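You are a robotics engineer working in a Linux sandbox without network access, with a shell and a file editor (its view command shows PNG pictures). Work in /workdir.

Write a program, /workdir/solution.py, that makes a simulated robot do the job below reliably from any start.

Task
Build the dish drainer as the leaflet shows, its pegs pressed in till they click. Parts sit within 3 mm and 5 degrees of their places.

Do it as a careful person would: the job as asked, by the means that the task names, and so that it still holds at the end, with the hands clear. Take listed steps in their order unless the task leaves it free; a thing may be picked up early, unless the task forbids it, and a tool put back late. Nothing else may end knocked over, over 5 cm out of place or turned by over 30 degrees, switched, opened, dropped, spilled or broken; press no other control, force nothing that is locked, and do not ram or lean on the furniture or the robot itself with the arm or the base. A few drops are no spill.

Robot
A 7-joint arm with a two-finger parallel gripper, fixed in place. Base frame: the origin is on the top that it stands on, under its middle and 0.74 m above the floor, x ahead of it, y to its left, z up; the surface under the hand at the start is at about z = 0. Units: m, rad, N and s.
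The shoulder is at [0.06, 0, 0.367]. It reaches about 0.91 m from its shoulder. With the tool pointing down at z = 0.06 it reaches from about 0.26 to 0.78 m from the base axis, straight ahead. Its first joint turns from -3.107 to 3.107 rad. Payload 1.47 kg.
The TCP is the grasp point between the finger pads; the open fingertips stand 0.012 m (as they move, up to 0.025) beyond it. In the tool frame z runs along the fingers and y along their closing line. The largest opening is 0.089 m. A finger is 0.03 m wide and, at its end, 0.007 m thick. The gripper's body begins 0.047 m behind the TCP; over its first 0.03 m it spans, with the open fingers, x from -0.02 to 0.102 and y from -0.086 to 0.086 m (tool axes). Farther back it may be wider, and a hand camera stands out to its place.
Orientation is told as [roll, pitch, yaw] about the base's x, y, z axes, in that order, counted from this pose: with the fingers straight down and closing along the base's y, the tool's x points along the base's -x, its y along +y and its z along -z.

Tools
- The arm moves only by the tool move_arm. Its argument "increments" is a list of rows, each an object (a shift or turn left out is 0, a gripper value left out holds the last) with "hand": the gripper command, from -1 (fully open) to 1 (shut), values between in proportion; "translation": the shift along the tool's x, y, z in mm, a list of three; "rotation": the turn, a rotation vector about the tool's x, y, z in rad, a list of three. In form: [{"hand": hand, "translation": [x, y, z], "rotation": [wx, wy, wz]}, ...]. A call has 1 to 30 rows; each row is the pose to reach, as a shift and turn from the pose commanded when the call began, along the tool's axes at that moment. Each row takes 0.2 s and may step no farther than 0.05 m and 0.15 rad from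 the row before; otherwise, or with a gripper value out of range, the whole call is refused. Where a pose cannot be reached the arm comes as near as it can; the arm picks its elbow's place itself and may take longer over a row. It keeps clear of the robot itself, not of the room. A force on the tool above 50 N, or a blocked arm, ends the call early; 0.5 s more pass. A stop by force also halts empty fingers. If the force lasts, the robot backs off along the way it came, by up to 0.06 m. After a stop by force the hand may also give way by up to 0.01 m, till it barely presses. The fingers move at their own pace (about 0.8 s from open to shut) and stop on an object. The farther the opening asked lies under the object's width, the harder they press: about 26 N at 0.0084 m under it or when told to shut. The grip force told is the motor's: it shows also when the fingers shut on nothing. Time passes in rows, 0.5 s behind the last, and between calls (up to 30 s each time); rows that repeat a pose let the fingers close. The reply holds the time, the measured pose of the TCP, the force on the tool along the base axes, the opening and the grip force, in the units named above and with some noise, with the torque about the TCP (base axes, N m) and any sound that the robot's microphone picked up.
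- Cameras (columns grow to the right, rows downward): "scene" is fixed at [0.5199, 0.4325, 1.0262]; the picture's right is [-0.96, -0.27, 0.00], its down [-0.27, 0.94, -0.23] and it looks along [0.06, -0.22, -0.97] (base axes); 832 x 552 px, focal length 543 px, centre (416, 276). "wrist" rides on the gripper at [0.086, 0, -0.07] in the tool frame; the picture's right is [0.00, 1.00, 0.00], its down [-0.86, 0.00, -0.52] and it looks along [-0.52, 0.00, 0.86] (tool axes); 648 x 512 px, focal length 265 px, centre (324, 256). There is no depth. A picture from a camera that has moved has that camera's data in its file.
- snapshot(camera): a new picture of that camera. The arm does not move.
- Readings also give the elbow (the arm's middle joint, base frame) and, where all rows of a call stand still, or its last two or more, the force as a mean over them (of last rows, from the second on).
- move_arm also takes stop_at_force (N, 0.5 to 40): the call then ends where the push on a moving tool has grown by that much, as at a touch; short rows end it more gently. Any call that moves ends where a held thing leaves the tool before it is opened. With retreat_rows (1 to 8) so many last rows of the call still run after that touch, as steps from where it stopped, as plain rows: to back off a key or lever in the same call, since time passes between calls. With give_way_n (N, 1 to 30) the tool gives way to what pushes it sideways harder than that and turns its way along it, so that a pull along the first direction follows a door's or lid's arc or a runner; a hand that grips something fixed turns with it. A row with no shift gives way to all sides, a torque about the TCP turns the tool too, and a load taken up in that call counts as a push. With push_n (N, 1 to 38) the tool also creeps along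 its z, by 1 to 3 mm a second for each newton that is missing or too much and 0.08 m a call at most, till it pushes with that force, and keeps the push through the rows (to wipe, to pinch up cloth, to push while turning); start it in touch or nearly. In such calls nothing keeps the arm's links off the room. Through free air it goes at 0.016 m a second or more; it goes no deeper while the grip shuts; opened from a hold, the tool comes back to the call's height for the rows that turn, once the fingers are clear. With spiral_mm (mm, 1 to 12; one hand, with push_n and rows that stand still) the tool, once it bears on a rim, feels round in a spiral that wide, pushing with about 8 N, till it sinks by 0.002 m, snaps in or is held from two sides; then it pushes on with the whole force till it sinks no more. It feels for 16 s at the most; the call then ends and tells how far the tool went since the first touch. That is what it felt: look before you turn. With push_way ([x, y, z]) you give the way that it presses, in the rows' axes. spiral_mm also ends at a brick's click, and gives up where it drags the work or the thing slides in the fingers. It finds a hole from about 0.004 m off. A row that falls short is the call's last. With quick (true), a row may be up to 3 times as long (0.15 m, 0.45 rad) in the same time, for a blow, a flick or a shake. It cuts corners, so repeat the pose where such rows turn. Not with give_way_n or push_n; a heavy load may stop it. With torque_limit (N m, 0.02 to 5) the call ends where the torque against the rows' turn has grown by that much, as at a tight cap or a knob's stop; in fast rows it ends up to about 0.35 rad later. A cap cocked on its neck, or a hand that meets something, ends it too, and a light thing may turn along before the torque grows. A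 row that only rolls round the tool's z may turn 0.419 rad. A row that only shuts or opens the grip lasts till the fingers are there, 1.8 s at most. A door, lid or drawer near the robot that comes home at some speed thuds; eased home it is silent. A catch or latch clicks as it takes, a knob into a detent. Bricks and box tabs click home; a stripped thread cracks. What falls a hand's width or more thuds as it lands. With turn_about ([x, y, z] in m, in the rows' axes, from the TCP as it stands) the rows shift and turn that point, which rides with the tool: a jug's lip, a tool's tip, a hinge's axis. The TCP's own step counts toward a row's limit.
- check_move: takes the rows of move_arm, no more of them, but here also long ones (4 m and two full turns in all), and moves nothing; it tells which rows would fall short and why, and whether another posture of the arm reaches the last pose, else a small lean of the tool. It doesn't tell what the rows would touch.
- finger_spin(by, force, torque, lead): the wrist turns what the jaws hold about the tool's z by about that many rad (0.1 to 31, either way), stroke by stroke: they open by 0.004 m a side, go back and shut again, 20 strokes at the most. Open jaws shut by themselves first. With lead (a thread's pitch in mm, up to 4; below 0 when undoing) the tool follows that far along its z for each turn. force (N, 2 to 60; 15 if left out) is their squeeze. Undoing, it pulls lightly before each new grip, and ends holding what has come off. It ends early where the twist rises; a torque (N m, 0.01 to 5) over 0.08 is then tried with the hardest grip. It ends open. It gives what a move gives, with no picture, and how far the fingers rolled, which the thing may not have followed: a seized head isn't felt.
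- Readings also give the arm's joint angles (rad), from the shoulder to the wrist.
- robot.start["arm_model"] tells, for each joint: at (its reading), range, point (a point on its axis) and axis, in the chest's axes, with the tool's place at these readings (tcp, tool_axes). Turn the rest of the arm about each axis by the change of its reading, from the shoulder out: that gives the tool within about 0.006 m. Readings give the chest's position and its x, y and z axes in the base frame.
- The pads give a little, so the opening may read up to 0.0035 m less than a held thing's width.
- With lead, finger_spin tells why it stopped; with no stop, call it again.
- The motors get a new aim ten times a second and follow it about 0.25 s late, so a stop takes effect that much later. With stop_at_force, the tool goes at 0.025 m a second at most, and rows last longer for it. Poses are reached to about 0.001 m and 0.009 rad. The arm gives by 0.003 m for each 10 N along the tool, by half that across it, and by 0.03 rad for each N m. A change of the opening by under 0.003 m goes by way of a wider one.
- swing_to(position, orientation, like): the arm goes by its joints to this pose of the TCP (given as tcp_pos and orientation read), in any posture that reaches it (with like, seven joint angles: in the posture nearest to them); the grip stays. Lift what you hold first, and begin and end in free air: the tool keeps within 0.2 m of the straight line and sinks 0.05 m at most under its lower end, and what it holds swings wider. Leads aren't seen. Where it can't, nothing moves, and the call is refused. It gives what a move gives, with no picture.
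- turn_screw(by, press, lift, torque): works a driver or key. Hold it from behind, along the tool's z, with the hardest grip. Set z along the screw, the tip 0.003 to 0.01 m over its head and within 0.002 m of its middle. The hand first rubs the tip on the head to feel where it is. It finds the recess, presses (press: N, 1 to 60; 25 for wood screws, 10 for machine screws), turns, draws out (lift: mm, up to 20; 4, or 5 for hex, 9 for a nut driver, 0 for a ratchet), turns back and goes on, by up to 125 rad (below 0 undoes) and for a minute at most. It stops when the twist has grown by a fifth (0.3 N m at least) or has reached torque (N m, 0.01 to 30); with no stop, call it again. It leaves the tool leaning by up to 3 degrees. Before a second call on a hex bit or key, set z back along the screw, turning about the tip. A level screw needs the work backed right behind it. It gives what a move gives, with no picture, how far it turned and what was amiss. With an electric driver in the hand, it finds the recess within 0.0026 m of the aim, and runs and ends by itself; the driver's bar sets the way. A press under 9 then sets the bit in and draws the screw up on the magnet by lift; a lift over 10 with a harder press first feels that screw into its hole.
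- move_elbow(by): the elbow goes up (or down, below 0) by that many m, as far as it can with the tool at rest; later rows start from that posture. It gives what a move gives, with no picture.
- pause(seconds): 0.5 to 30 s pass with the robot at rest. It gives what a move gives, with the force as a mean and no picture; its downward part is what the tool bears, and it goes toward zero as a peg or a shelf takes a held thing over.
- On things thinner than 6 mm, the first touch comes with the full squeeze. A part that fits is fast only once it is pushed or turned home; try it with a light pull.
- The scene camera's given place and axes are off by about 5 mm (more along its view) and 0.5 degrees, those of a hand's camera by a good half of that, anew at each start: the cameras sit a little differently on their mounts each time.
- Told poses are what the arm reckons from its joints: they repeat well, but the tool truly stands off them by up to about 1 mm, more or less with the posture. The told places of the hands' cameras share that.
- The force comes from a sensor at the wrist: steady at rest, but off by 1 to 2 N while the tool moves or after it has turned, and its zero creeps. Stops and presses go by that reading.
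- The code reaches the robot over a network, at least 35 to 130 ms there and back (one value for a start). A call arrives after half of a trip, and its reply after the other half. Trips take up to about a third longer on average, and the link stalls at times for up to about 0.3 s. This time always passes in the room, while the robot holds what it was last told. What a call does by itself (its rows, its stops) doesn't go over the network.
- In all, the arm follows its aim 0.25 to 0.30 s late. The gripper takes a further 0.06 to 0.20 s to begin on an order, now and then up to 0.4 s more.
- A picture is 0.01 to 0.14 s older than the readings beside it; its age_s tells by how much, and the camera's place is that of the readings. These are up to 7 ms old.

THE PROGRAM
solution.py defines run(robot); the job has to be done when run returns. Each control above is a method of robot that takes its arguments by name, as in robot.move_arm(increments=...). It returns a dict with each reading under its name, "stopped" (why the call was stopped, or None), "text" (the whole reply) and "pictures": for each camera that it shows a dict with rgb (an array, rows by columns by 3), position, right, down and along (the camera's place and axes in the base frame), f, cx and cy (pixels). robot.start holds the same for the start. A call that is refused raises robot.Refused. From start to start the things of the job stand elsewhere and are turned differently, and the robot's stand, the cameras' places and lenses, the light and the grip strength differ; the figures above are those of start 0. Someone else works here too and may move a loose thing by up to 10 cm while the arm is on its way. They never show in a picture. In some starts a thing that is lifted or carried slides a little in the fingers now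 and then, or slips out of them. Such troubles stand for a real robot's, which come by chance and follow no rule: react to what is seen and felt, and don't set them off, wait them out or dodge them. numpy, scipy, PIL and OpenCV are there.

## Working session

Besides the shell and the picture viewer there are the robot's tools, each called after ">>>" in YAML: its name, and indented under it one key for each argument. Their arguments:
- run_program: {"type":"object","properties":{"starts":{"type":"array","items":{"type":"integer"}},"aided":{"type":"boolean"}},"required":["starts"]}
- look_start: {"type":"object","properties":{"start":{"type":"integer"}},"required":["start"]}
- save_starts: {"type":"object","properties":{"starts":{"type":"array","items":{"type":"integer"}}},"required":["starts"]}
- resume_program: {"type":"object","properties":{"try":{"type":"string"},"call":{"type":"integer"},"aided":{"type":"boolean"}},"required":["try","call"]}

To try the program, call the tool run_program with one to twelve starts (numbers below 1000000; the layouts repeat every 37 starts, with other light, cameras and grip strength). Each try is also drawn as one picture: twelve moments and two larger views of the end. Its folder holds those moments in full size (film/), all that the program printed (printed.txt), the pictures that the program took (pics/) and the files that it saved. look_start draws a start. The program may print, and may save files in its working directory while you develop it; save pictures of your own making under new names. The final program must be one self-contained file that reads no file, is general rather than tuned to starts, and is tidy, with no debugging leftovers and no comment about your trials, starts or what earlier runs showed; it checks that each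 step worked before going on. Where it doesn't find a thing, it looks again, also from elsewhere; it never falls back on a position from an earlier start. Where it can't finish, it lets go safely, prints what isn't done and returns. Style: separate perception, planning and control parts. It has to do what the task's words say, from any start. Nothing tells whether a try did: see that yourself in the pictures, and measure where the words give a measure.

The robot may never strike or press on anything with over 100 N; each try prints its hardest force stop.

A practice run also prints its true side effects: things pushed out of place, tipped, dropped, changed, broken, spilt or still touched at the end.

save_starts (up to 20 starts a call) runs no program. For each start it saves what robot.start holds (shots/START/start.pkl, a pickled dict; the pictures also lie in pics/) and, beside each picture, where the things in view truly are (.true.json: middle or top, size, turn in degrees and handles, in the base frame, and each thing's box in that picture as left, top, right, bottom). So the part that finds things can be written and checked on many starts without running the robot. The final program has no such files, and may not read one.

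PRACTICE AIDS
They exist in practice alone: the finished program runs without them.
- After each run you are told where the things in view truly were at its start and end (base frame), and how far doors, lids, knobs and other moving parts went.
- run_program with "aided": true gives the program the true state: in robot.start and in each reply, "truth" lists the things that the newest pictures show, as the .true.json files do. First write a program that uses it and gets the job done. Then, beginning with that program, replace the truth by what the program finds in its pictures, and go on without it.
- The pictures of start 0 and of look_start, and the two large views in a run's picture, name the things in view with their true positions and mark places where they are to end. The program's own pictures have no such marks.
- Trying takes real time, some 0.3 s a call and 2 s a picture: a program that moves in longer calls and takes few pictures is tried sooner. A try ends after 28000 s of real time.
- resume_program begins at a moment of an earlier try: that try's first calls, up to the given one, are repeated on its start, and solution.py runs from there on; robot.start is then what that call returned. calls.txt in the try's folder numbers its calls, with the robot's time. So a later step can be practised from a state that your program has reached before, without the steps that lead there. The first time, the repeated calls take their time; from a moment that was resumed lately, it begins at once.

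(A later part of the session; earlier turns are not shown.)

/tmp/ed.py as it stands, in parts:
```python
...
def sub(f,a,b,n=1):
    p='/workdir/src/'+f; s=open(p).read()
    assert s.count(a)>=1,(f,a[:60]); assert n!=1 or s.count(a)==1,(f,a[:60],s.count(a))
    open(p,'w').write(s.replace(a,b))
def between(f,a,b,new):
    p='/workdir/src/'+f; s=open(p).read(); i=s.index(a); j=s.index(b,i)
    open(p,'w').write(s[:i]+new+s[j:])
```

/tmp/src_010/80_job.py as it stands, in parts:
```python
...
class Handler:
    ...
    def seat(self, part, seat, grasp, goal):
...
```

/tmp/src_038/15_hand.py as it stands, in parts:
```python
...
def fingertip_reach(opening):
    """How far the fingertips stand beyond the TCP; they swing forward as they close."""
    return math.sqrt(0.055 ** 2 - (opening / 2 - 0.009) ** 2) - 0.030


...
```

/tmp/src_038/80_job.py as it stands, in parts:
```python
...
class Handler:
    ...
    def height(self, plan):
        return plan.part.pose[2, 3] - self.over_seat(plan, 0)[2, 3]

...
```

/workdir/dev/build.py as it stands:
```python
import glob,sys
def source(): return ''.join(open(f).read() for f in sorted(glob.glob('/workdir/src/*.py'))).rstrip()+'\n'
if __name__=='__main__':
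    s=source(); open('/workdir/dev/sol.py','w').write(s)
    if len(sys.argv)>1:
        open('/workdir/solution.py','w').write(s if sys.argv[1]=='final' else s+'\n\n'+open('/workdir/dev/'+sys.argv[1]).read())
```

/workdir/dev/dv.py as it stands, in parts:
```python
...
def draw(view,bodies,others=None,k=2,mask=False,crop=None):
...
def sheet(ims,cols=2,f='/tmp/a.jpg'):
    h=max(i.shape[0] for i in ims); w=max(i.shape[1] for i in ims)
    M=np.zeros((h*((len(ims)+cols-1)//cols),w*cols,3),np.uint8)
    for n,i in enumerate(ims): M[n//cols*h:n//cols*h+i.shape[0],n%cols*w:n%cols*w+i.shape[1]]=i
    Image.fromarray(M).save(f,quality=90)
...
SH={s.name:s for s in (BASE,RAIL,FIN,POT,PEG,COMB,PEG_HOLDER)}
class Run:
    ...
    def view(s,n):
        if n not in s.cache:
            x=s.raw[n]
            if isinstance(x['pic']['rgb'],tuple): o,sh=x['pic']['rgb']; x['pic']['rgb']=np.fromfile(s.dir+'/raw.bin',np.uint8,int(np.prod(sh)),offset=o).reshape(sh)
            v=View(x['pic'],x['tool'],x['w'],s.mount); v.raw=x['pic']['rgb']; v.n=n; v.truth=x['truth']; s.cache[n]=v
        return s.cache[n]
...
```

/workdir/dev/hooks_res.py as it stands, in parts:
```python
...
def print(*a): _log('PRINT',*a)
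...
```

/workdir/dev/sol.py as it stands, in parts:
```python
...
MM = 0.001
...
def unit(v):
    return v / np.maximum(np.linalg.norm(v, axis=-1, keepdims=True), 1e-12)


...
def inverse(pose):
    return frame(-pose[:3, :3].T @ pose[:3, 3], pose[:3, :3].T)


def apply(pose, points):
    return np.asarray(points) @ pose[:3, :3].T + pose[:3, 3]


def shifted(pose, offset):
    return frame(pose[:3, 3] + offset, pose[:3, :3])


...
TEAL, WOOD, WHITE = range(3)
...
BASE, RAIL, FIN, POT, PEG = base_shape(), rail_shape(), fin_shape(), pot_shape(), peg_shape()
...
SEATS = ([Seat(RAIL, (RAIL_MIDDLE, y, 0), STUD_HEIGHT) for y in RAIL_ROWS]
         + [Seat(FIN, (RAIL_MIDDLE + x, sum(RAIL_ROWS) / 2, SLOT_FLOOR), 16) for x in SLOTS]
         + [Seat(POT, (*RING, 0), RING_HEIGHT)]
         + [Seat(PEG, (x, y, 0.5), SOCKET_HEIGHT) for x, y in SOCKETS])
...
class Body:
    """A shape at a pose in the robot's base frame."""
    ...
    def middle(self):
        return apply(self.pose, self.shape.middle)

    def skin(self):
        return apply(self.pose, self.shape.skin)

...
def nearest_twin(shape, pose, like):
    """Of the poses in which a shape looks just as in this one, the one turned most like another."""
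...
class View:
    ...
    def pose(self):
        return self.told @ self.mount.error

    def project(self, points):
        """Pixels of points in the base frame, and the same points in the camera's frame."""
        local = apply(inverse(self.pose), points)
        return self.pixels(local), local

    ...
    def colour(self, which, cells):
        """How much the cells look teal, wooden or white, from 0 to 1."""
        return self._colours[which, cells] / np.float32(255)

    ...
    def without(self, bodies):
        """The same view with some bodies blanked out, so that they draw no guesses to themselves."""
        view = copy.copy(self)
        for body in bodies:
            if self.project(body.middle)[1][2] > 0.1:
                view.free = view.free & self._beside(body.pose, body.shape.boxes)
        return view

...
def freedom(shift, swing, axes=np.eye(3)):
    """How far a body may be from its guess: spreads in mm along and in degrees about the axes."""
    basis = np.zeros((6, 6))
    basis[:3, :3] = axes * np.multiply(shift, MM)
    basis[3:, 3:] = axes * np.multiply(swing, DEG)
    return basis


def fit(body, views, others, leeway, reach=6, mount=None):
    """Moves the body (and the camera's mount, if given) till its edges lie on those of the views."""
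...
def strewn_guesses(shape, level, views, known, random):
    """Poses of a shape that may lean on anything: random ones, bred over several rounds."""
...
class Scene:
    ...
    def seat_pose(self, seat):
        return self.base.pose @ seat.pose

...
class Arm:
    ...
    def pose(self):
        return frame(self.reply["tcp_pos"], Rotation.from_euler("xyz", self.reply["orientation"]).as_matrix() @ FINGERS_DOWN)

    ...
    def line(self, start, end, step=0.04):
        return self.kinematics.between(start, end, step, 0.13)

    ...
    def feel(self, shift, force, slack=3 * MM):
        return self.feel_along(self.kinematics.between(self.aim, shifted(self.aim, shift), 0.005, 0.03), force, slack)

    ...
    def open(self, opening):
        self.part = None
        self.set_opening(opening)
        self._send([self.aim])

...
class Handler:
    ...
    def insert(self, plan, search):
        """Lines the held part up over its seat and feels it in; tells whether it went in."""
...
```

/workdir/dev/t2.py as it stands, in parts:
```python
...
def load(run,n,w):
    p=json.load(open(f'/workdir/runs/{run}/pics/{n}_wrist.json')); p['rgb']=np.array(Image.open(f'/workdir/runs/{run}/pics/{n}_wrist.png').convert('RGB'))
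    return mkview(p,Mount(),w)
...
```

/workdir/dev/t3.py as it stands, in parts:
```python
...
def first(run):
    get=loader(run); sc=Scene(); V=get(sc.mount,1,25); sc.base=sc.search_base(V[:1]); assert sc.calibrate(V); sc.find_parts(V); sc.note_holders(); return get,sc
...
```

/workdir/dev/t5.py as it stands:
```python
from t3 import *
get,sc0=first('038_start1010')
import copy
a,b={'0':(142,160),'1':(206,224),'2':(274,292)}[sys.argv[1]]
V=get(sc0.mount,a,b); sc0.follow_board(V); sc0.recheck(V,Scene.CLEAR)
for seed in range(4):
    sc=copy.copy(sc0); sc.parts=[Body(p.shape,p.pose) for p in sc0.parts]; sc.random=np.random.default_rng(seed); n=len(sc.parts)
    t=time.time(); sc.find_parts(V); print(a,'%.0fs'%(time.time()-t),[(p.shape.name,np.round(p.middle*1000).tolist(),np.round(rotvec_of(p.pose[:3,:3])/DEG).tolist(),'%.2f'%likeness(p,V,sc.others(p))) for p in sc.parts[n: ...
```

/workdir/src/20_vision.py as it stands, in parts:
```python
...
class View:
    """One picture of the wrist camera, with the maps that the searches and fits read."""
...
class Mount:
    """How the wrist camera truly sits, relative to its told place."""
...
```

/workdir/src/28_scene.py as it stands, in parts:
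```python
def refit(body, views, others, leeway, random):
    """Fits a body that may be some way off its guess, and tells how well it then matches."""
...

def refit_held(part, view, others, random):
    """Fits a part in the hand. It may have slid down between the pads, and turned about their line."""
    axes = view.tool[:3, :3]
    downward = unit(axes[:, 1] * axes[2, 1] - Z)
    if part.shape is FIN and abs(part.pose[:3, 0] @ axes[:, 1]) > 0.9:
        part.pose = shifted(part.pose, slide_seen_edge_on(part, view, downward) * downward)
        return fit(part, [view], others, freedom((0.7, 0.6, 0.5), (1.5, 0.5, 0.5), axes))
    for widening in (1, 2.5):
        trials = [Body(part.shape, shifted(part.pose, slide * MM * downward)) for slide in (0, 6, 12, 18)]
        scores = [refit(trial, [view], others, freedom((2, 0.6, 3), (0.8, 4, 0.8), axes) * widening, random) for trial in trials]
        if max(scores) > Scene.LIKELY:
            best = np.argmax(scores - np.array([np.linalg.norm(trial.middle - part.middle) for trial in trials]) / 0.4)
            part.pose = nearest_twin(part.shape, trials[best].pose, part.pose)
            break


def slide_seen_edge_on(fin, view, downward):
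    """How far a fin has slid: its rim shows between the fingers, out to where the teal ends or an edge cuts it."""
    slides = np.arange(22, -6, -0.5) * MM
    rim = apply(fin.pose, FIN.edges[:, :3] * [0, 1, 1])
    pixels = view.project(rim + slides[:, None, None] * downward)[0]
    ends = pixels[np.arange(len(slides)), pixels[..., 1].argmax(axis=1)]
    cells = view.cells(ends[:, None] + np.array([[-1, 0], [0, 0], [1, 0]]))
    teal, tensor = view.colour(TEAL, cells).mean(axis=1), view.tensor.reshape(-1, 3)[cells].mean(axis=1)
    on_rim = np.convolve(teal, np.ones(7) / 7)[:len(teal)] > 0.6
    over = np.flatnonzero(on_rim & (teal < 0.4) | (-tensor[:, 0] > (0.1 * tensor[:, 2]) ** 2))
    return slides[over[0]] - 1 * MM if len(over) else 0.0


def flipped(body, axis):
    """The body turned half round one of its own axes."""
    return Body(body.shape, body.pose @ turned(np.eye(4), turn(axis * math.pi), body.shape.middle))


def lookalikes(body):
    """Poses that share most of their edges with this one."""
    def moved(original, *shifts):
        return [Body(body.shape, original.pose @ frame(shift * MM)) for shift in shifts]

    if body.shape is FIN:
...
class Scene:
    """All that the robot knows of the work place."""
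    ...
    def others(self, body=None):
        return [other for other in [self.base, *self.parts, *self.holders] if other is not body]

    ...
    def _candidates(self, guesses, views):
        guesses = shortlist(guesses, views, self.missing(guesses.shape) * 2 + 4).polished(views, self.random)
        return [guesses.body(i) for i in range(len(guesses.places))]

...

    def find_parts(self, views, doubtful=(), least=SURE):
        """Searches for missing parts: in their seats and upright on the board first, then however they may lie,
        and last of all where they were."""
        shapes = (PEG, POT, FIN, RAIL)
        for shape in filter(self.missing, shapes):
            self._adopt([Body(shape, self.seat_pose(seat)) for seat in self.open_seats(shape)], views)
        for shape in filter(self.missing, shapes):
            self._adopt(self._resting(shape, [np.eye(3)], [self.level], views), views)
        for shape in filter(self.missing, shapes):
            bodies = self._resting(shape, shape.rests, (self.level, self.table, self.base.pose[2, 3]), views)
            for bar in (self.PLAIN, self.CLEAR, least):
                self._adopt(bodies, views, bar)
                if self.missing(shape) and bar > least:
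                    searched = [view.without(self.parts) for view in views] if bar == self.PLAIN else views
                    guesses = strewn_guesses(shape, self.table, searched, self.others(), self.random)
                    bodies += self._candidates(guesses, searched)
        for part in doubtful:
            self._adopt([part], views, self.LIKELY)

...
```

View /tmp/a.jpg

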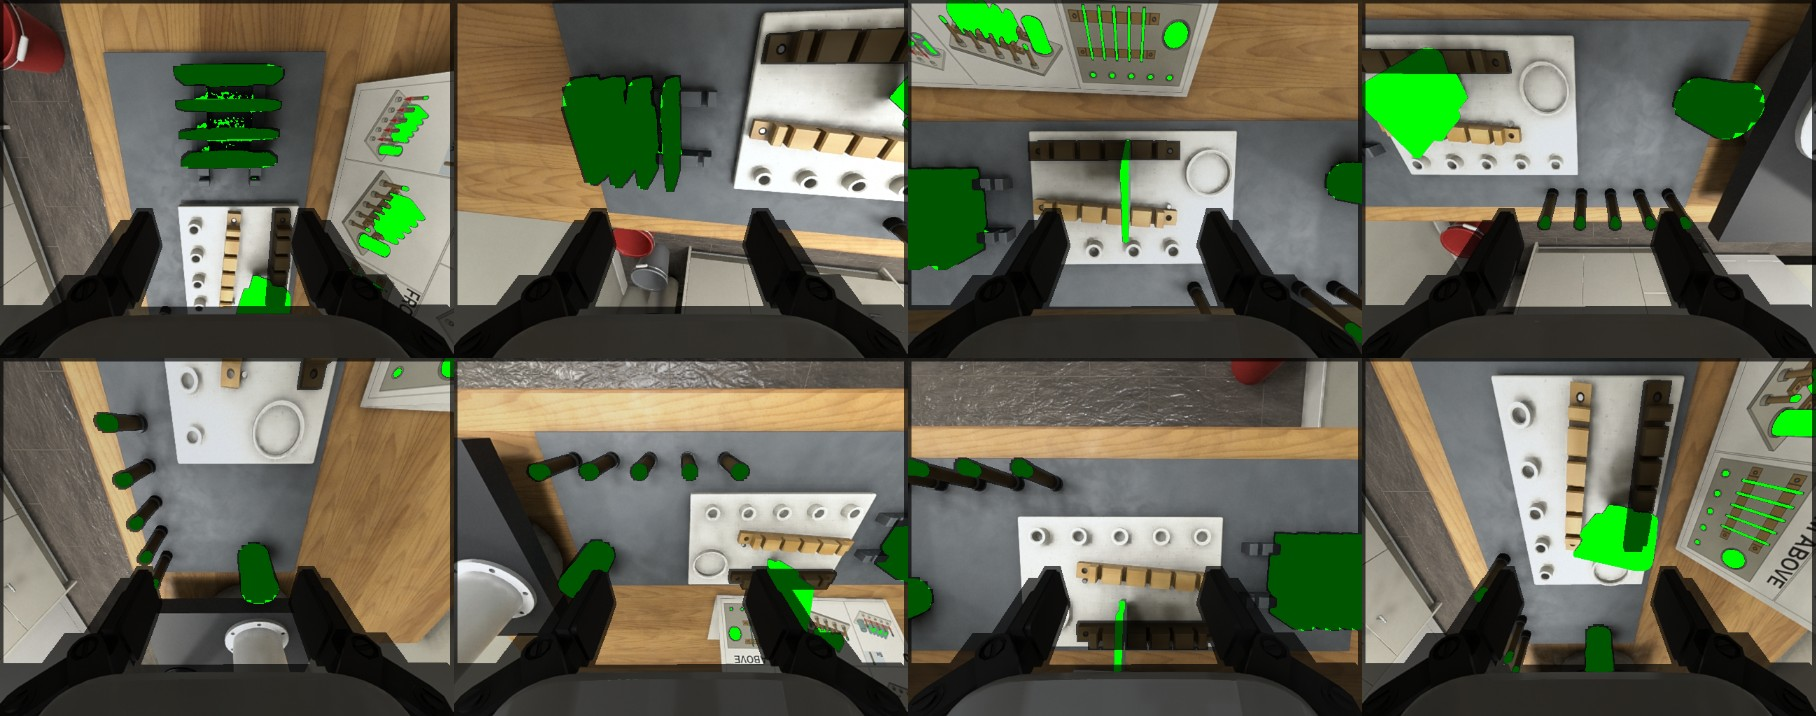

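```bash
cd /workdir; python3 - <<'E'
import sys; sys.path.insert(0,'/tmp')
from ed import sub,between
sub('28_scene.py','''                    searched = [view.without(self.parts) for view in views] if bar == self.PLAIN else views
                    guesses = strewn_guesses(shape, self.table, searched, self.others(), self.random)
                    bodies += self._candidates(guesses, searched)
''','''                    bodies += self._strewn(shape, [view.without(self.parts) for view in views] if bar == self.PLAIN else views)
''')
sub('28_scene.py','''    def find_parts(self''','''    def _strewn(self, shape, views):
        bodies = self._candidates(strewn_guesses(shape, self.table, views, self.others(), self.random), views)
        return bodies + [flipped(body, axis) for body in bodies[:3] for axis in (X, Y, Z) if shape is FIN]

    def find_parts(self''')
between('28_scene.py','def refit_held(','def flipped(','''def refit_held(part, view, others, random):
    """Fits a part in the hand. It may have slid down between the pads, out to their tips, and turned about their line."""
    axes = view.tool[:3, :3]
    downward = unit(axes[:, 1] * axes[2, 1] - Z)
    most = longest_slide(part, view.tool, downward)
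    if part.shape is FIN and abs(part.pose[:3, 0] @ axes[:, 1]) > 0.9:
        part.pose = shifted(part.pose, slide_seen_edge_on(part, view, downward, most) * downward)
        return fit(part, [view], others, freedom((0.7, 0.6, 0.5), (1.5, 0.5, 0.5), axes))
    for widening in (1, 2.5):
        trials = [Body(part.shape, shifted(part.pose, slide * downward)) for slide in np.arange(0, most, 6 * MM)]
        scores = [refit(trial, [view], others, freedom((2, 0.6, 3), (0.8, 4, 0.8), axes) * widening, random) for trial in trials]
        if max(scores) > Scene.LIKELY:
            best = np.argmax(scores - np.array([np.linalg.norm(trial.middle - part.middle) for trial in trials]) / 0.4)
            part.pose = nearest_twin(part.shape, trials[best].pose, part.pose)
            break


def longest_slide(part, tool, downward):
    """How far a held part can slide at the most before it leaves the pads."""
    slides = np.arange(0, 45) * MM
    points = apply(inverse(tool), part.skin() + slides[:, None, None] * downward)
    between_pads = (np.abs(points[..., 0]) < 15 * MM) & (points[..., 2] < fingertip_reach(0))
    return slides[between_pads.any(axis=1)].max(initial=0) + 6 * MM


def slide_seen_edge_on(fin, view, downward, most):
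    """How far a fin has slid: its rim shows between the fingers, out to where the teal ends or an edge cuts it."""
    slides = np.arange(most, -6 * MM, -0.5 * MM)
    rim = apply(fin.pose, FIN.edges[:, :3] * [0, 1, 1])
    pixels = view.project(rim + slides[:, None, None] * downward)[0]
    ends = pixels[np.arange(len(slides)), pixels[..., 1].argmax(axis=1)]
    cells = view.cells(ends[:, None] + np.array([[-1, 0], [0, 0], [1, 0]]))
    teal, tensor = view.colour(TEAL, cells).mean(axis=1), view.tensor.reshape(-1, 3)[cells].mean(axis=1)
    on_rim = np.convolve(teal, np.ones(7) / 7)[:len(teal)] > 0.6
    over = np.flatnonzero(on_rim & (teal < 0.4) | (-tensor[:, 0] > (0.1 * tensor[:, 2]) ** 2))
    return slides[over[0]] - 1 * MM if len(over) else 0.0


''')
E
grep -n "arm.feel((plan.seat.entry\|if search" src/*.py; cat src/15_hand.py | sed -n 1,45p
cd dev; cat > t7.py <<'E'
"""new refit_held against the recorded in-hand pictures"""
from dv import *
import re
NM={'rail':'slotted rail','fin':'plate fin','pot':'cutlery pot','peg':'cup peg'}
rng=np.random.default_rng(0); out={}
for d in sorted(sum([glob.glob(f'/workdir/runs/{p}') for p in sys.argv[2:]],[])):
    if not os.path.exists(d+'/dump.pkl'): continue
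    R=Run(d.split('/')[-1])
    for l in open(R.dir+'/log.txt'):
        m=re.search(r'HELD e(\d+) (\w+)',l)
        if not m or m[2] not in sys.argv[1]: continue
        try: V,pre,post,oth,lee=R.refit(int(m[1]))
        except Exception as e: print(d,e); break
        T=[np.array(t['centre']) for t in V[0].truth if t['name']==NM[m[2]]]
        if not T: continue
        c=min(T,key=lambda c:np.linalg.norm(c-post.middle))
        axes=V[0].tool[:3,:3]; most=longest_slide(pre,V[0].tool,unit(axes[:,1]*axes[2,1]-Z))
        b=Body(pre.shape,pre.pose); t0=time.time(); refit_held(b,V[0],oth,rng)
        row=np.r_[most*1000,(pre.middle-c)[2]*1000,(post.middle-c)*1000,(b.middle-c)*1000,time.time()-t0]
        out.setdefault(m[2],[]).append(row)
        if np.linalg.norm(b.middle-c)>0.004 or np.linalg.norm(b.middle-post.middle)>0.0025 or row[1]>15: print(d[-12:],m[1],m[2],row.round(1).tolist(),flush=True)
        R.cache={}
for k,v in out.items(): print(k,len(v),'\n mean',np.mean(v,0).round(1),'\n sd  ',np.std(v,0).round(1))
E
./py t7.py fin '015*' '02*' '032*'
```

```text
src/80_job.py:216:        if search and self.height(plan) > entry - 5 * MM:
src/80_job.py:228:            self.arm.feel((plan.seat.entry + 8 * MM - self.height(plan)) * Z, 20)
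FULL_OPENING = 0.0888


def fingertip_reach(opening):
    """How far the fingertips stand beyond the TCP; they swing forward as they close."""
    return math.sqrt(0.055 ** 2 - (opening / 2 - 0.009) ** 2) - 0.030


def finger_boxes(opening):
    """Pads, fingers and links in the tool frame."""
    half, tip = opening / 2 / MM, fingertip_reach(opening) / MM
    boxes = []
    for side in (-1, 1):
        boxes += [box((-16, 16), (side * half, side * (half + 7.5)), (tip - 11, tip)),
                  box((-16, 16), (side * half, side * (half + 12.5)), (tip - 45, tip - 10)),
                  box((-14, 14), (side * (half + 2), side * (half + 22)), (tip - 58, tip - 40)),
                  box((-9, 9), (side * (half + 2), side * (half + 36)), (-47, tip - 54)),
                  box((-9, 9), (side * half, side * (54 + 0.72 * half)), (-60, -37))]
    return boxes


HOUSING = [box((-23, 23), (-55, 55), (-65, -47)), box((-38, 38), (-55, 55), (-160, -62)),
           box((-56, -30), (-19, 19), (-126, -87)), box((76, 112), (-16, 16), (-104, -64)),
           box((30, 105), (-14, 14), (-150, -90))]
WRIST = [box((-48, 48), (-48, 48), (-300, -160))]


s/015_start0 15 fin [35.0, -1.8, -0.1, -0.2, -0.3, 0.2, -0.3, -30.3, 0.0]
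s/015_start0 25 fin [35.0, -0.6, 0.3, -0.9, -17.0, 0.3, -0.9, -17.0, 0.0]
s/015_start1 27 fin [23.0, -4.4, 0.1, -0.7, -19.8, 0.1, -0.7, -19.8, 0.0]
/015_start10 21 fin [35.0, -0.3, -0.5, -0.1, 1.1, -0.4, -0.3, -26.3, 0.0]
/015_start12 19 fin [22.0, 9.1, 0.0, -2.9, -3.4, 0.0, -2.9, -3.4, 0.0]
s/015_start4 19 fin [34.0, -2.6, -0.6, -0.1, -0.1, -0.5, -0.1, -31.1, 0.0]
s/015_start5 23 fin [23.0, -4.5, 0.0, 2.5, -4.5, 0.0, 2.5, -4.5, 0.0]
s/015_start9 21 fin [34.0, -1.3, 0.5, -1.0, 0.1, 0.5, -0.9, -31.8, 0.0]
s/015_start9 47 fin [20.0, 4.6, -0.6, -4.3, -3.3, -0.6, -4.3, -3.3, 0.0]
/020_start60 15 fin [36.0, 0.3, 1.1, -1.2, -0.2, 0.6, -1.1, -30.7, 0.0]
/020_start60 21 fin [35.0, -1.2, 0.9, -1.1, -0.7, 1.0, -1.2, -30.7, 0.0]
/020_start61 33 fin [29.0, 0.2, 0.3, 0.5, 0.6, -0.1, 0.9, -25.2, 0.0]
/020_start61 39 fin [29.0, 2.2, 0.2, 0.7, 1.1, 0.3, 0.3, -25.3, 0.0]
/020_start62 17 fin [35.0, -1.0, -0.1, -0.7, 0.0, -0.1, -0.6, -31.0, 0.0]
/020_start62 37 fin [35.0, -1.8, 0.3, -1.1, -0.4, 0.5, -0.9, -31.3, 0.0]
/020_start63 15 fin [35.0, -0.8, 0.5, -0.5, -0.3, 0.5, -0.5, -31.8, 0.0]
/020_start64 15 fin [35.0, -1.6, -0.8, 0.1, -0.1, -0.9, -0.1, -32.7, 0.0]
/020_start65 15 fin [37.0, -1.0, -0.4, -1.0, -0.0, -0.6, -0.8, -33.5, 0.0]
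/020_start65 21 fin [35.0, -0.9, 0.6, -0.8, -0.6, 0.6, -0.8, -32.4, 0.0]
/020_start65 27 fin [36.0, -2.2, 0.4, -1.5, 0.2, 0.5, -1.8, -31.7, 0.0]
/020_start66 27 fin [35.0, -1.9, 0.0, -0.7, -0.5, -0.1, -1.1, -32.9, 0.0]
/020_start67 33 fin [35.0, -1.8, 0.4, -0.7, -20.8, 0.4, -0.7, -20.8, 0.0]
/020_start67 39 fin [35.0, -1.5, -0.1, -0.0, -21.5, -0.1, -0.0, -21.5, 0.0]
/020_start67 49 fin [35.0, 17.1, 0.0, 0.2, -2.3, 0.0, 0.2, -2.3, 0.0]
/021_start68 23 fin [35.0, -1.2, 0.6, -0.5, -0.3, 0.5, -0.3, -30.7, 0.0]
/021_start68 29 fin [35.0, -0.9, 0.1, -0.9, 0.5, 0.2, -0.9, -30.3, 0.0]
/021_start69 25 fin [36.0, -3.6, -0.3, 0.3, 0.8, -0.8, -0.0, -34.1, 0.0]
/021_start71 19 fin [35.0, -1.9, -0.3, 0.9, -0.9, -0.3, 0.9, -30.9, 0.0]
/021_start71 25 fin [35.0, -1.4, 0.1, 0.7, -0.5, 0.2, 0.7, -29.9, 0.0]
/021_start73 19 fin [35.0, -0.9, -0.7, -1.0, 0.1, -0.6, -1.0, -31.3, 0.0]
/022_start74 15 fin [35.0, -1.1, 0.1, -0.3, 0.3, 0.4, -0.3, -32.1, 0.0]
/022_start74 21 fin [35.0, -1.7, -0.2, -0.3, -0.7, 0.2, -0.5, -33.1, 0.0]
/022_start76 23 fin [36.0, -0.6, -0.2, 0.2, -21.5, -0.2, 0.2, -21.5, 0.0]
/022_start76 35 fin [30.0, -0.9, -0.4, 0.6, 1.0, -0.5, 0.5, -23.9, 0.0]
/022_start76 47 fin [29.0, 2.2, 0.2, 0.7, 0.6, 0.2, 0.6, -24.2, 0.0]
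/022_start77 19 fin [35.0, -0.5, 0.6, -0.5, -0.5, 0.7, -0.5, -32.0, 0.0]
/022_start77 25 fin [35.0, -0.5, 0.7, -0.8, 0.3, 0.5, -0.7, -30.5, 0.0]
/022_start78 15 fin [35.0, -0.5, -0.1, -0.1, -0.6, 0.1, -0.0, -32.0, 0.0]
/022_start78 21 fin [36.0, -1.2, 0.1, 0.3, -0.3, 0.4, 0.7, -30.7, 0.0]
/022_start79 15 fin [35.0, -2.3, -1.0, -0.5, 0.7, -0.6, -0.1, -31.7, 0.0]
/022_start79 21 fin [35.0, -2.8, 0.0, -0.5, -1.8, 0.3, -0.6, -33.2, 0.0]
/023_start77 4 fin [28.0, 19.8, 0.9, -1.1, -0.6, 0.9, -1.1, -0.6, 0.0]
/027_start80 17 fin [35.0, -1.1, -0.2, -1.1, 0.4, -0.1, -1.1, -31.6, 0.0]
/027_start80 23 fin [36.0, -0.8, 0.6, -0.6, -0.8, 0.9, -0.4, -31.2, 0.0]
/027_start81 15 fin [35.0, 0.1, 1.0, -0.7, 0.6, 1.2, -0.9, -30.9, 0.0]
/027_start81 21 fin [35.0, -0.8, 0.6, -0.6, 0.6, 0.4, -0.4, -30.8, 0.0]
/027_start82 19 fin [35.0, -0.5, -0.3, -0.8, -0.5, -0.2, -0.6, -31.0, 0.0]
/027_start82 25 fin [35.0, -0.7, 0.4, -0.6, 0.3, 0.5, -0.7, -31.1, 0.0]
/027_start84 31 fin [35.0, -0.8, -0.4, -0.9, -0.8, -0.2, -0.5, -31.3, 0.0]
/027_start84 37 fin [35.0, -0.9, 0.1, -0.6, -0.5, 0.1, -0.6, -31.4, 0.0]
/027_start85 21 fin [36.0, -2.0, 0.5, 1.1, -0.0, 0.7, 1.0, -33.5, 0.0]
/027_start85 43 fin [29.0, 0.3, 0.4, 1.1, 1.3, 0.5, 0.7, -26.2, 0.0]
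/027_start86 33 fin [36.0, 1.4, -0.2, 0.8, -0.2, -0.9, 0.8, -24.6, 0.0]
032_start225 39 fin [29.0, 2.0, 0.3, 0.1, 1.0, 0.4, -0.0, -25.9, 0.0]
/032_start81 19 fin [35.0, -0.3, -0.2, -0.7, -0.3, -0.0, -0.4, -30.3, 0.0]
/032_start81 25 fin [35.0, -0.9, 0.4, -0.7, -0.4, 0.4, -0.7, -30.9, 0.0]
/032_start82 17 fin [35.0, -0.8, -0.2, -0.8, -0.8, -0.1, -0.4, -30.3, 0.0]
/032_start89 15 fin [35.0, -0.8, -0.4, -0.1, 0.1, -0.1, -0.2, -32.3, 0.0]
/032_start90 19 fin [35.0, -1.6, -0.4, -0.6, -1.1, -0.5, -0.4, -30.5, 0.0]
/032_start90 25 fin [35.0, -0.8, 0.1, -0.4, -0.4, 0.1, -0.3, -30.3, 0.0]
/032_start91 15 fin [35.0, -0.3, -0.7, -0.9, 0.1, -0.4, -0.7, -30.3, 0.0]
/032_start91 21 fin [34.0, -1.5, -0.5, -0.9, -0.0, -0.6, -0.9, -29.9, 0.0]
fin 217 
 mean [30.7  0.6  0.1 -0.3 -0.6  0.1 -0.3 -7.9  0. ] 
 sd   [ 4.6  3.3  0.6  0.8  3.1  0.6  0.8 13.1  0. ]
```

```bash
cd /workdir; sed -n '/^def fit(/,$p' src/20_vision.py; cd dev; cat > t8.py <<'E'
"""collects the recorded in-hand pictures of fins"""
from t3 import *
import re
S=[]
for d in sorted(sum([glob.glob(f'/workdir/runs/{p}') for p in ('015*','02*','03[0-6]*')],[])):
    if not os.path.exists(d+'/dump.pkl'): continue
    R=Run(d.split('/')[-1])
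    for l in open(R.dir+'/log.txt'):
        m=re.search(r'HELD e(\d+) fin',l)
        if not m: continue
        V,pre,post,oth,lee=R.refit(int(m[1])); v=V[0]
        T=[np.array(t['centre']) for t in v.truth if t['name']=='plate fin']
        if not T: continue
        c=min(T,key=lambda c:np.linalg.norm(c-post.middle)); x=R.raw[v.n]
        S.append(dict(name=d.split('/')[-1]+':'+m[1],pic=x['pic'],tool=x['tool'],w=x['w'],mount=R.events[int(m[1])][6],pre=pre.pose,oth=[(o.shape.name,o.pose) for o in oth],c=c)); R.cache={}
get,sc=first('038_start1010')
for c in (67,73):
    v=get(sc.mount,c,w=0.005)[0]; T=shifted(sc.seat_pose(SEATS[2]),0.041*Z)
    p=dict(rgb=v.raw,position=v.told[:3,3],right=v.told[:3,0],down=v.told[:3,1],along=v.told[:3,2],f=v.f,cx=324,cy=256)
    S.append(dict(name='1010:%d'%c,pic=p,tool=v.tool,w=0.005,mount=sc.mount.error,pre=T,oth=[('base',sc.base.pose)],c=Body(FIN,T).middle-0.030*Z))
pickle.dump(S,open('/tmp/held.pkl','wb')); print(len(S))
E
./py t8.py; cat > t9.py <<'E'
from dv import *
S=pickle.load(open('/tmp/held.pkl','rb'))
def case(s):
    m=Mount(); m.error=s['mount']; v=View(s['pic'],s['tool'],s['w'],m); v.raw=s['pic']['rgb']
    return v,Body(FIN,s['pre']),[Body(SH[a],T) for a,T in s['oth']]
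if __name__=='__main__':
    rows=[]
    for s in S:
        v,b,oth=case(s); true=(b.middle-s['c'])[2]*1000; axes=v.tool[:3,:3]; z0=b.middle[2]; r=[true]
        for st in (0,25):
            c=Body(FIN,shifted(b.pose,-st*MM*Z))
            for _ in range(2): fit(c,[v],oth,freedom((1.5,0.6,15),(1.5,0.5,0.5),axes),4)
            r.append((z0-c.middle[2])*1000)
        rows.append(r)
        if abs(r[1]-true)>7 or abs(r[2]-true)>7 or true>12: print(s['name'],np.round(r,1))
    R=np.array(rows); e=R[:,1:]-R[:,:1]; print(e.mean(0),e.std(0),np.percentile(e,[1,5,50,95,99],axis=0))
E
./py t9.py
```

```text
def fit(body, views, others, leeway, reach=6, mount=None):
    """Moves the body (and the camera's mount, if given) till its edges lie on those of the views."""
    basis = np.zeros((12, 12))
    basis[:6, :6] = leeway
    if mount:
        basis[6:, 6:] = freedom(3, 0.35)
    guess, pivot, state = body.pose, body.middle, np.zeros(12)
    seat = mount.error if mount else None
    blurs = [0.8, 0.8]
    while blurs[0] < reach / 2.5:
        blurs.insert(0, blurs[0] * 1.7)
    for blur in blurs:
        traces = [Trace(body, view, others, math.ceil(2.5 * blur)) for view in views]
        for _ in range(4):
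            normal, right = np.eye(12), -state
            for trace in traces:
                miss, weight, by_body, by_camera = trace.equations(blur)
                slopes = np.hstack([by_body, by_camera]) @ basis
                weighted = slopes.T * (weight / (1 + blur ** 2))
                normal, right = normal + weighted @ slopes, right - weighted @ miss
            state = state + np.linalg.solve(normal, right)
            change = basis @ state
            body.pose = shifted(turned(guess, turn(change[3:6]), pivot), change[:3])
            if mount:
                mount.error = seat @ frame(change[6:9], turn(change[9:]))


def edge_support(body, views, others):
    """The share of the body's visible outline that lies on edges of the pictures."""
    found, shown = np.sum([Trace(body, view, others, 3).support() for view in views], axis=0)
    return found / (shown + 5)


219
015_start1:27 [-4.4  2.8 15.4]
015_start1:43 [ 7.2 -3.4 -3.4]
015_start12:19 [ 9.1 11.3 24.3]
015_start5:23 [-4.5 -0.5 12.1]
020_start67:49 [17.1 16.9 16.7]
023_start77:4 [19.8 16.6 16.8]
032_start87:39 [0.7 3.6 8. ]
1010:67 [30.  32.2 32.4]
1010:73 [30.  32.1 32.3]
[2.802  3.1929] [2.043  2.6436] [[-2.9998 -2.8403]
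 [-0.4421 -0.2616]
 [ 3.0536  3.2739]
 [ 5.6302  6.0205]
 [ 6.3121 13.7201]]
```

```bash
cd /workdir; python3 - <<'E'
import sys; sys.path.insert(0,'/tmp')
from ed import sub,between
between('28_scene.py','def refit_held(','def flipped(','''def refit_held(part, view, others, random):
    """Fits a part in the hand. It may have slid down between the pads, out to their tips, and turned about their line."""
    axes = view.tool[:3, :3]
    downward = unit(axes[:, 1] * axes[2, 1] - Z)
    if part.shape is FIN and abs(part.pose[:3, 0] @ axes[:, 1]) > 0.9:
        rough = slide_by_width(part, view, others, downward)
        part.pose = shifted(part.pose, slide_by_rim(part, view, downward, rough) * downward)
        return fit(part, [view], others, freedom((0.7, 0.6, 0.5), (1.5, 0.5, 0.5), axes))
    for widening in (1, 2.5):
        trials = [Body(part.shape, shifted(part.pose, slide * downward)) for slide in possible_slides(part, view.tool, downward)]
        scores = [refit(trial, [view], others, freedom((2, 0.6, 3), (0.8, 4, 0.8), axes) * widening, random) for trial in trials]
        if max(scores) > Scene.LIKELY:
            best = np.argmax(scores - np.array([np.linalg.norm(trial.middle - part.middle) for trial in trials]) / 0.4)
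            part.pose = nearest_twin(part.shape, trials[best].pose, part.pose)
            break


def possible_slides(part, tool, downward):
    """Slides of a held part, in even steps, that leave some of it between the pads."""
    slides = np.arange(0, 45, 6) * MM
    points = apply(inverse(tool), part.skin() + slides[:, None, None] * downward)
    between_pads = (np.abs(points[..., 0]) < 15 * MM) & (points[..., 2] < fingertip_reach(0) + 2 * MM)
    return slides[:max(2, between_pads.any(axis=1).sum())]


def slide_by_width(fin, view, others, downward):
    """Roughly how far a fin that is seen edge on has slid: the farther off, the thinner it looks."""
    closing, trial = view.tool[:3, 1], Body(FIN, fin.pose)
    axes = np.column_stack([np.cross(closing, downward), closing, downward])
    for _ in range(2):
        fit(trial, [view], others, freedom((1.5, 0.6, 15), (1.5, 0.5, 0.5), axes), 4)
    return (trial.middle - fin.middle) @ downward - 3 * MM


def slide_by_rim(fin, view, downward, rough):
    """The same more exactly: the rim shows between the fingers, out to where the teal ends or an edge cuts it."""
    slides = rough + np.arange(9, -7, -0.5) * MM
    rim = apply(fin.pose, FIN.edges[:, :3] * [0, 1, 1])
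    pixels = view.project(rim + slides[:, None, None] * downward)[0]
    ends = pixels[np.arange(len(slides)), pixels[..., 1].argmax(axis=1)]
    cells = view.cells(ends[:, None] + np.array([[-1, 0], [0, 0], [1, 0]]))
    teal, tensor = view.colour(TEAL, cells).mean(axis=1), view.tensor.reshape(-1, 3)[cells].mean(axis=1)
    on_rim = np.convolve(teal, np.ones(7) / 7)[:len(teal)] > 0.6
    over = np.flatnonzero(on_rim & (teal < 0.4) | (-tensor[:, 0] > (0.1 * tensor[:, 2]) ** 2))
    return slides[over[0]] - 1 * MM if len(over) else max(rough, 0.0)


''')
sub('80_job.py',"if search and self.height(plan) > entry - 5 * MM:","if search and abs(self.height(plan) - entry) < 5 * MM:")
sub('80_job.py',"self.arm.feel((plan.seat.entry + 8 * MM - self.height(plan)) * Z, 20)","self.arm.feel((plan.seat.entry + 8 * MM) * Z, 20)")
E
cd dev; cat > t10.py <<'E'
from t9 import *
rows=[]
for s in S:
    v,b,oth=case(s); true=(b.middle-s['c'])[2]*1000; refit_held(b,v,oth,None); e=(b.middle-s['c'])*1000; rows.append(e)
    if np.linalg.norm(e)>3.2 or true>12: print(s['name'],round(true,1),e.round(1))
e=np.array(rows); print(e.mean(0),e.std(0))
E
./py t10.py; sed -i 's/axes=V\[0\].tool\[:3,:3\]; most=longest_slide(pre,V\[0\].tool,unit(axes\[:,1\]\*axes\[2,1\]-Z))/axes=V[0].tool[:3,:3]; most=possible_slides(pre,V[0].tool,unit(axes[:,1]*axes[2,1]-Z))[-1]/' t7.py; (./py t7.py rail,pot '015*' '02*' '032*' > /tmp/t7a.txt &  sleep 5; ./py t7.py peg '015*' '02*' '032*' > /tmp/t7b.txt; wait); cat /tmp/t7a.txt /tmp/t7b.txt
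```

```text
015_start1:27 -4.4 [ 0.2 -0.9  6.1]
015_start1:43 7.2 [ 0.2  1.3 15.5]
015_start12:19 9.1 [ 0.  -3.1  6.4]
015_start5:23 -4.5 [0.2 2.6 4.6]
015_start9:47 4.6 [-0.6 -4.3 -3.2]
015_start9:57 0.2 [-0.7  0.  10.9]
020_start67:49 17.1 [ 0.   0.2 -2.4]
021_start72:27 -2.6 [ 2.3  1.4 -1.8]
021_start72:39 3.8 [ 2.4  2.1 -1.3]
023_start77:4 19.8 [ 0.9 -1.1 -0.7]
027_start82:47 11.6 [-0.  -2.6 -2. ]
1010:67 30.0 [-0.  -0.3  2.2]
1010:73 30.0 [ 0.1 -0.1  0.9]
[ 0.0691 -0.2647  0.0889] [0.5822 0.8115 1.6285]
/020_start67 3 rail [18.0, 18.8, -0.1, 0.2, -0.3, -0.1, 0.2, -0.2, 0.3]
/021_start71 53 pot [42.0, -2.0, -2.3, 0.3, -2.4, 1.0, 2.5, -2.1, 0.7]
/022_start76 3 rail [18.0, -0.3, 34.4, -0.5, -0.9, 34.4, -0.5, -0.9, 0.4]
/027_start80 47 pot [42.0, -0.5, 0.0, -1.2, 0.6, -1.5, 1.3, -0.6, 0.6]
/027_start86 69 pot [42.0, 0.2, 2.3, -2.2, 3.4, 2.8, -2.7, 3.6, 0.6]
/027_start87 55 pot [42.0, 0.8, 2.9, -2.1, 4.1, -0.1, -0.1, 0.9, 0.7]
/032_start88 47 pot [42.0, 1.8, -0.5, -0.2, 1.6, 1.3, -1.5, 4.8, 0.7]
rail 95 
 mean [17.9 -0.6  0.3  0.1 -0.5  0.3  0.1 -0.5  0.4] 
 sd   [2.2 2.3 3.6 0.6 0.5 3.6 0.6 0.5 0. ]
pot 40 
 mean [41.7  0.5 -0.6  0.2 -0.1 -0.6  0.5 -0.1  0.7] 
 sd   [1.3 2.8 1.2 1.1 1.2 1.1 1.1 1.3 0. ]
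/020_start62 67 peg [30.0, -0.9, -2.1, -0.7, -3.7, -2.6, -0.8, -4.3, 0.3]
/021_start68 73 peg [30.0, -0.7, -0.9, -0.9, -1.8, -2.4, -1.2, -3.7, 0.4]
/021_start71 59 peg [30.0, -3.5, -0.7, 0.6, -4.0, -0.8, 0.6, -4.1, 0.4]
/021_start72 75 peg [30.0, -3.8, -0.0, 1.0, -4.7, -0.2, 1.0, -4.9, 0.4]
/021_start72 87 peg [30.0, -5.0, 0.9, 1.2, -3.7, 0.6, 1.1, -3.9, 0.4]
/022_start79 62 peg [30.0, -1.5, -1.0, -0.1, -2.4, -2.2, -0.4, -3.7, 0.4]
/027_start87 85 peg [30.0, 0.9, -1.6, -0.4, -7.7, -0.1, 0.1, -1.0, 0.4]
/032_start88 61 peg [30.0, -1.1, -2.9, -0.0, -3.4, -3.2, -0.1, -3.7, 0.4]
peg 194 
 mean [30.  -0.9 -0.4  0.  -1.8 -0.3  0.  -1.8  0.4] 
 sd   [0.  1.3 0.7 0.6 0.9 0.6 0.6 0.8 0. ]
```

```bash
cd /workdir/dev; cat > t11.py <<'E'
from t9 import *
ims=[]
for s in S:
    if s['name'] not in ('015_start1:43','015_start9:57','015_start12:19','015_start1:27'): continue
    v,b,oth=case(s); axes=v.tool[:3,:3]; down=unit(axes[:,1]*axes[2,1]-Z)
    r=slide_by_width(b,v,oth,down); print(s['name'],'true',((s['c']-b.middle)*1000).round(1),'rough',r,'rim',slide_by_rim(b,v,down,r),'toolz',axes[:,2])
    ims.append(draw(v,[b],crop=(224,60,424,470),k=2))
sheet(ims,4)
E
./py t11.py
```

```text
015_start1:27 true [-0.2  1.   4.4] rough -0.0065066619726149594 rim -0.010506661972614961 toolz [-0.0029  0.4169 -0.909 ]
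015_start1:43 true [ 0.6 -1.4 -7.2] rough -0.006438961177619834 rim -0.008438961177619834 toolz [ 0.002 -0.002 -1.   ]
015_start12:19 true [-0.1  3.1 -9.1] rough 0.002655815675776707 rim 0.002655815675776707 toolz [ 0.0008  0.4196 -0.9077]
015_start9:57 true [ 0.3 -0.1 -0.2] rough -0.006259752154845108 rim -0.010759752154845106 toolz [ 0.021  -0.002  -0.9998]
```

View /tmp/a.jpg

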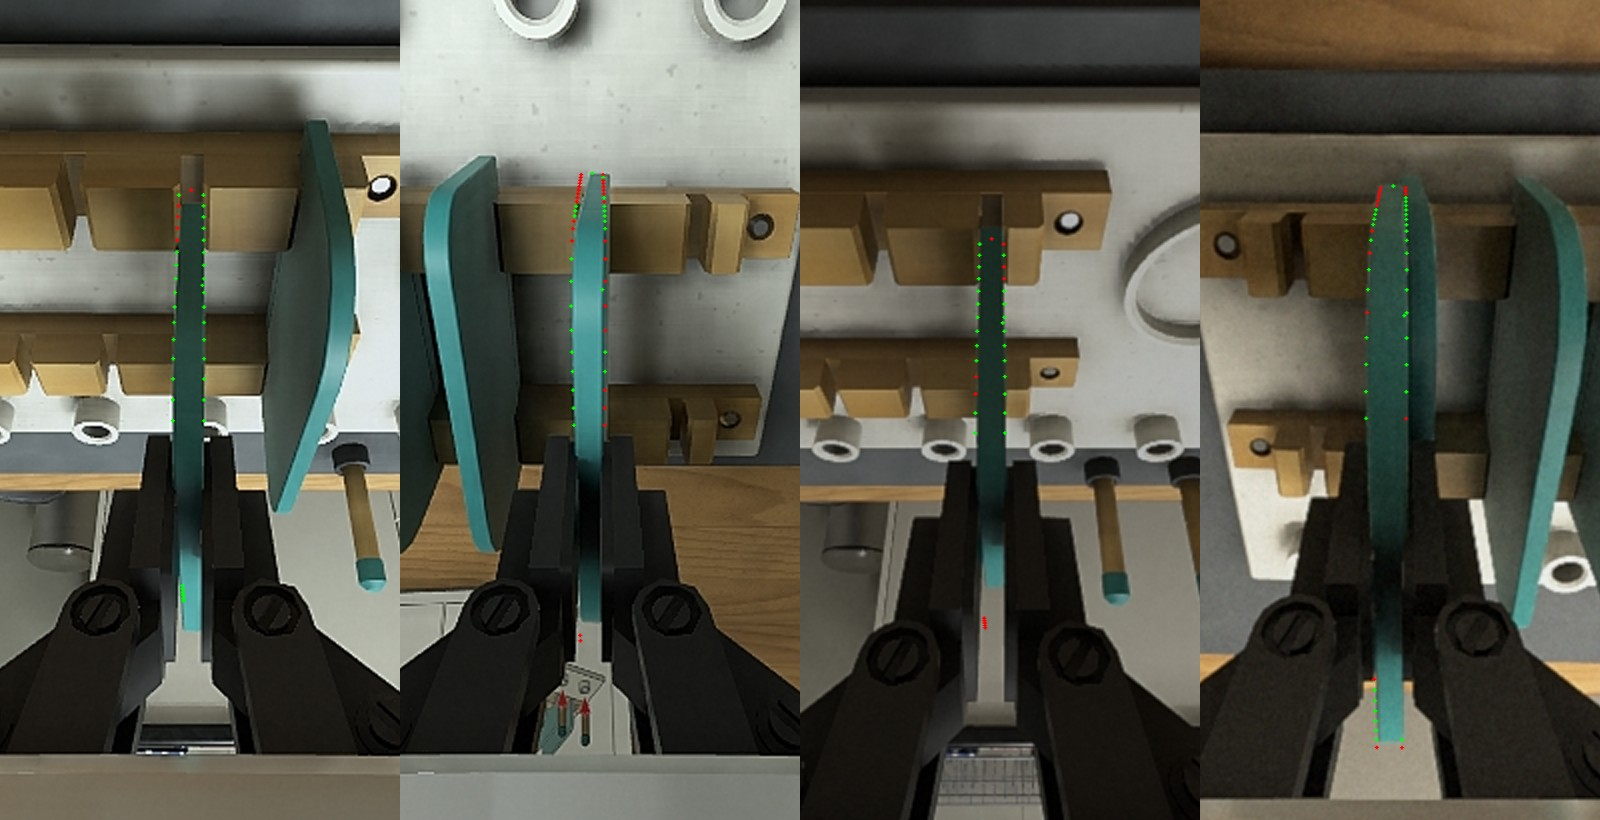

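```bash
cd /workdir; python3 - <<'E'
import sys; sys.path.insert(0,'/tmp')
from ed import sub,between
sub('28_scene.py',"    return (trial.middle - fin.middle) @ downward - 3 * MM","    return max(0.0, (trial.middle - fin.middle) @ downward - 3 * MM)")
sub('28_scene.py',"rough + np.arange(9, -7, -0.5) * MM","rough + np.arange(12, -7, -0.5) * MM")
sub('28_scene.py',"if len(over) else max(rough, 0.0)","if len(over) else rough")
E
cd dev; ./py t10.py; (./py t5.py 1 > /tmp/t5_1.txt & sleep 4; timeout 540 ./py t_find.py '032*' '027*' > /tmp/tf.txt; wait); cat /tmp/t5_1.txt /tmp/tf.txt
```

```text
015_start1:27 -4.4 [ 0.1 -0.9 -4.4]
015_start12:19 9.1 [ 0.  -3.1  6.4]
015_start5:23 -4.5 [ 0.   2.5 -4.5]
015_start9:47 4.6 [-0.6 -4.3 -3.2]
020_start67:49 17.1 [ 0.   0.2 -2.4]
021_start72:27 -2.6 [ 2.3  1.4 -1.8]
021_start72:39 3.8 [ 2.4  2.1 -1.3]
023_start77:4 19.8 [ 0.9 -1.1 -0.7]
027_start82:47 11.6 [-0.  -2.6 -2. ]
1010:67 30.0 [-0.  -0.3  2.2]
1010:73 30.0 [ 0.1 -0.1  0.9]
[ 0.074  -0.2682 -0.1108] [0.5823 0.8046 0.9682]
206 50s [('rail', [570.0, -42.0, 36.0], [0.0, -0.0, -0.0], '0.76'), ('fin', [536.0, -6.0, 91.0], [70.0, 0.0, -0.0], '0.63'), ('rail', [570.0, 46.0, 36.0], [0.0, 0.0, 175.0], '0.70')]
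206 49s [('rail', [570.0, -42.0, 36.0], [0.0, -0.0, -0.0], '0.76'), ('fin', [536.0, -6.0, 91.0], [70.0, 0.0, -0.0], '0.63'), ('rail', [570.0, 46.0, 36.0], [0.0, 0.0, 175.0], '0.70')]
206 49s [('rail', [570.0, -42.0, 36.0], [0.0, -0.0, -0.0], '0.76'), ('fin', [536.0, -6.0, 91.0], [70.0, 0.0, -0.0], '0.63'), ('rail', [570.0, 46.0, 36.0], [0.0, 0.0, 175.0], '0.70')]
206 52s [('rail', [570.0, -42.0, 36.0], [0.0, -0.0, -0.0], '0.76'), ('fin', [536.0, -6.0, 91.0], [70.0, 0.0, -0.0], '0.63'), ('rail', [570.0, 46.0, 36.0], [-0.0, 0.0, -5.0], '0.70')]
027_start81 40 OLD ['pot 1mm 16/16'] NEW ['pot 0.70 1mm 16/16']  2s
027_start81 44 OLD ['pot 2mm 15/16'] NEW ['pot 0.72 2mm 15/16']  2s
027_start81 48 OLD ['pot 1mm 15/15'] NEW ['pot 0.71 1mm 16/15']  2s
027_start81 52 OLD ['pot 1mm 15/15'] NEW ['pot 0.74 1mm 15/15']  2s
027_start82 36 OLD ['fin 1mm 90/90'] NEW ['fin 0.90 1mm 90/90']  23s
027_start82 40 OLD ['fin 1mm 91/90'] NEW ['fin 0.90 1mm 91/90']  22s
027_start82 44 OLD ['fin 1mm 91/90'] NEW ['fin 0.87 1mm 91/90']  22s
027_start82 60 OLD ['fin 1mm 83/83'] NEW ['fin 0.75 1mm 83/83']  16s
027_start82 63 OLD ['fin 1mm 84/83'] NEW ['fin 0.75 1mm 84/83']  15s
027_start82 66 OLD ['fin 1mm 83/83'] NEW ['fin 0.76 1mm 83/83']  17s
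027_start82 69 OLD ['fin 1mm 83/83'] NEW ['fin 0.73 1mm 83/83']  16s
027_start82 72 OLD ['fin 1mm 83/83'] NEW ['fin 0.74 1mm 83/83']  16s
027_start82 75 OLD ['fin 1mm 83/83'] NEW ['fin 0.76 1mm 83/83']  16s
027_start82 78 OLD ['fin 1mm 83/83'] NEW ['fin 0.74 1mm 83/83']  16s
027_start82 81 OLD ['fin 1mm 83/83'] NEW ['fin 0.76 1mm 83/83']  17s
027_start82 84 OLD ['fin 1mm 83/83'] NEW ['fin 0.74 1mm 83/83']  16s
027_start82 87 OLD ['fin 1mm 83/83'] NEW ['fin 0.74 1mm 83/83']  16s
027_start82 90 OLD ['fin 1mm 83/83'] NEW ['fin 0.75 1mm 83/83']  15s
027_start84 4 OLD ['rail 1mm 90/90'] NEW ['rail 0.72 1mm 91/90']  32s
027_start84 56 OLD ['fin 1mm 90/90'] NEW ['fin 0.80 1mm 90/90']  20s
027_start84 60 OLD ['fin 1mm 91/90'] NEW ['fin 0.80 1mm 91/90']  18s
027_start84 64 OLD ['fin 2mm 90/90'] NEW ['fin 0.75 2mm 90/90']  18s
027_start86 4 OLD ['rail 1mm 178/180'] NEW ['rail 0.81 1mm 178/180']  30s
027_start86 8 OLD ['rail 1mm 91/90'] NEW ['rail 0.66 1mm 91/90']  26s
027_start87 91 OLD [] NEW ['fin 0.59 1mm 0/0', 'rail 0.68 1mm 0/0']  2s
027_start87 95 OLD [] NEW ['fin 0.60 1mm 0/0']  1s
027_start87 99 OLD [] NEW ['fin 0.58 1mm 0/0']  1s
027_start87 103 OLD [] NEW ['fin 0.62 1mm 0/0']  1s
027_start87 107 OLD [] NEW ['fin 0.61 1mm 0/0']  1s
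027_start87 111 OLD [] NEW ['fin 0.58 1mm 0/0']  1s
027_start87 115 OLD [] NEW ['fin 0.60 1mm 0/0']  1s
027_start87 119 OLD [] NEW ['fin 0.59 1mm 0/0']  1s
027_start87 123 OLD ['rail 567mm 2/0'] NEW ['fin 0.59 1mm 0/0', 'rail 0.72 1mm 0/0']  2s
027_start87 127 OLD ['rail 567mm 2/0'] NEW ['fin 0.54 1mm 0/0', 'rail 0.71 1mm 0/0']  2s
027_start87 131 OLD ['rail 598mm 1/0'] NEW ['fin 0.57 1mm 0/0', 'rail 0.70 1mm 1/0']  2s
032_start81 4 OLD ['pot 1mm 16/16'] NEW ['pot 0.68 1mm 16/16']  2s
032_start87 70 OLD ['peg 2mm 89/89'] NEW ['peg 0.54 2mm 89/89']  20s
```

```bash
cd /workdir/dev; ./py build.py hooks.py
```

```text
(no output)
```

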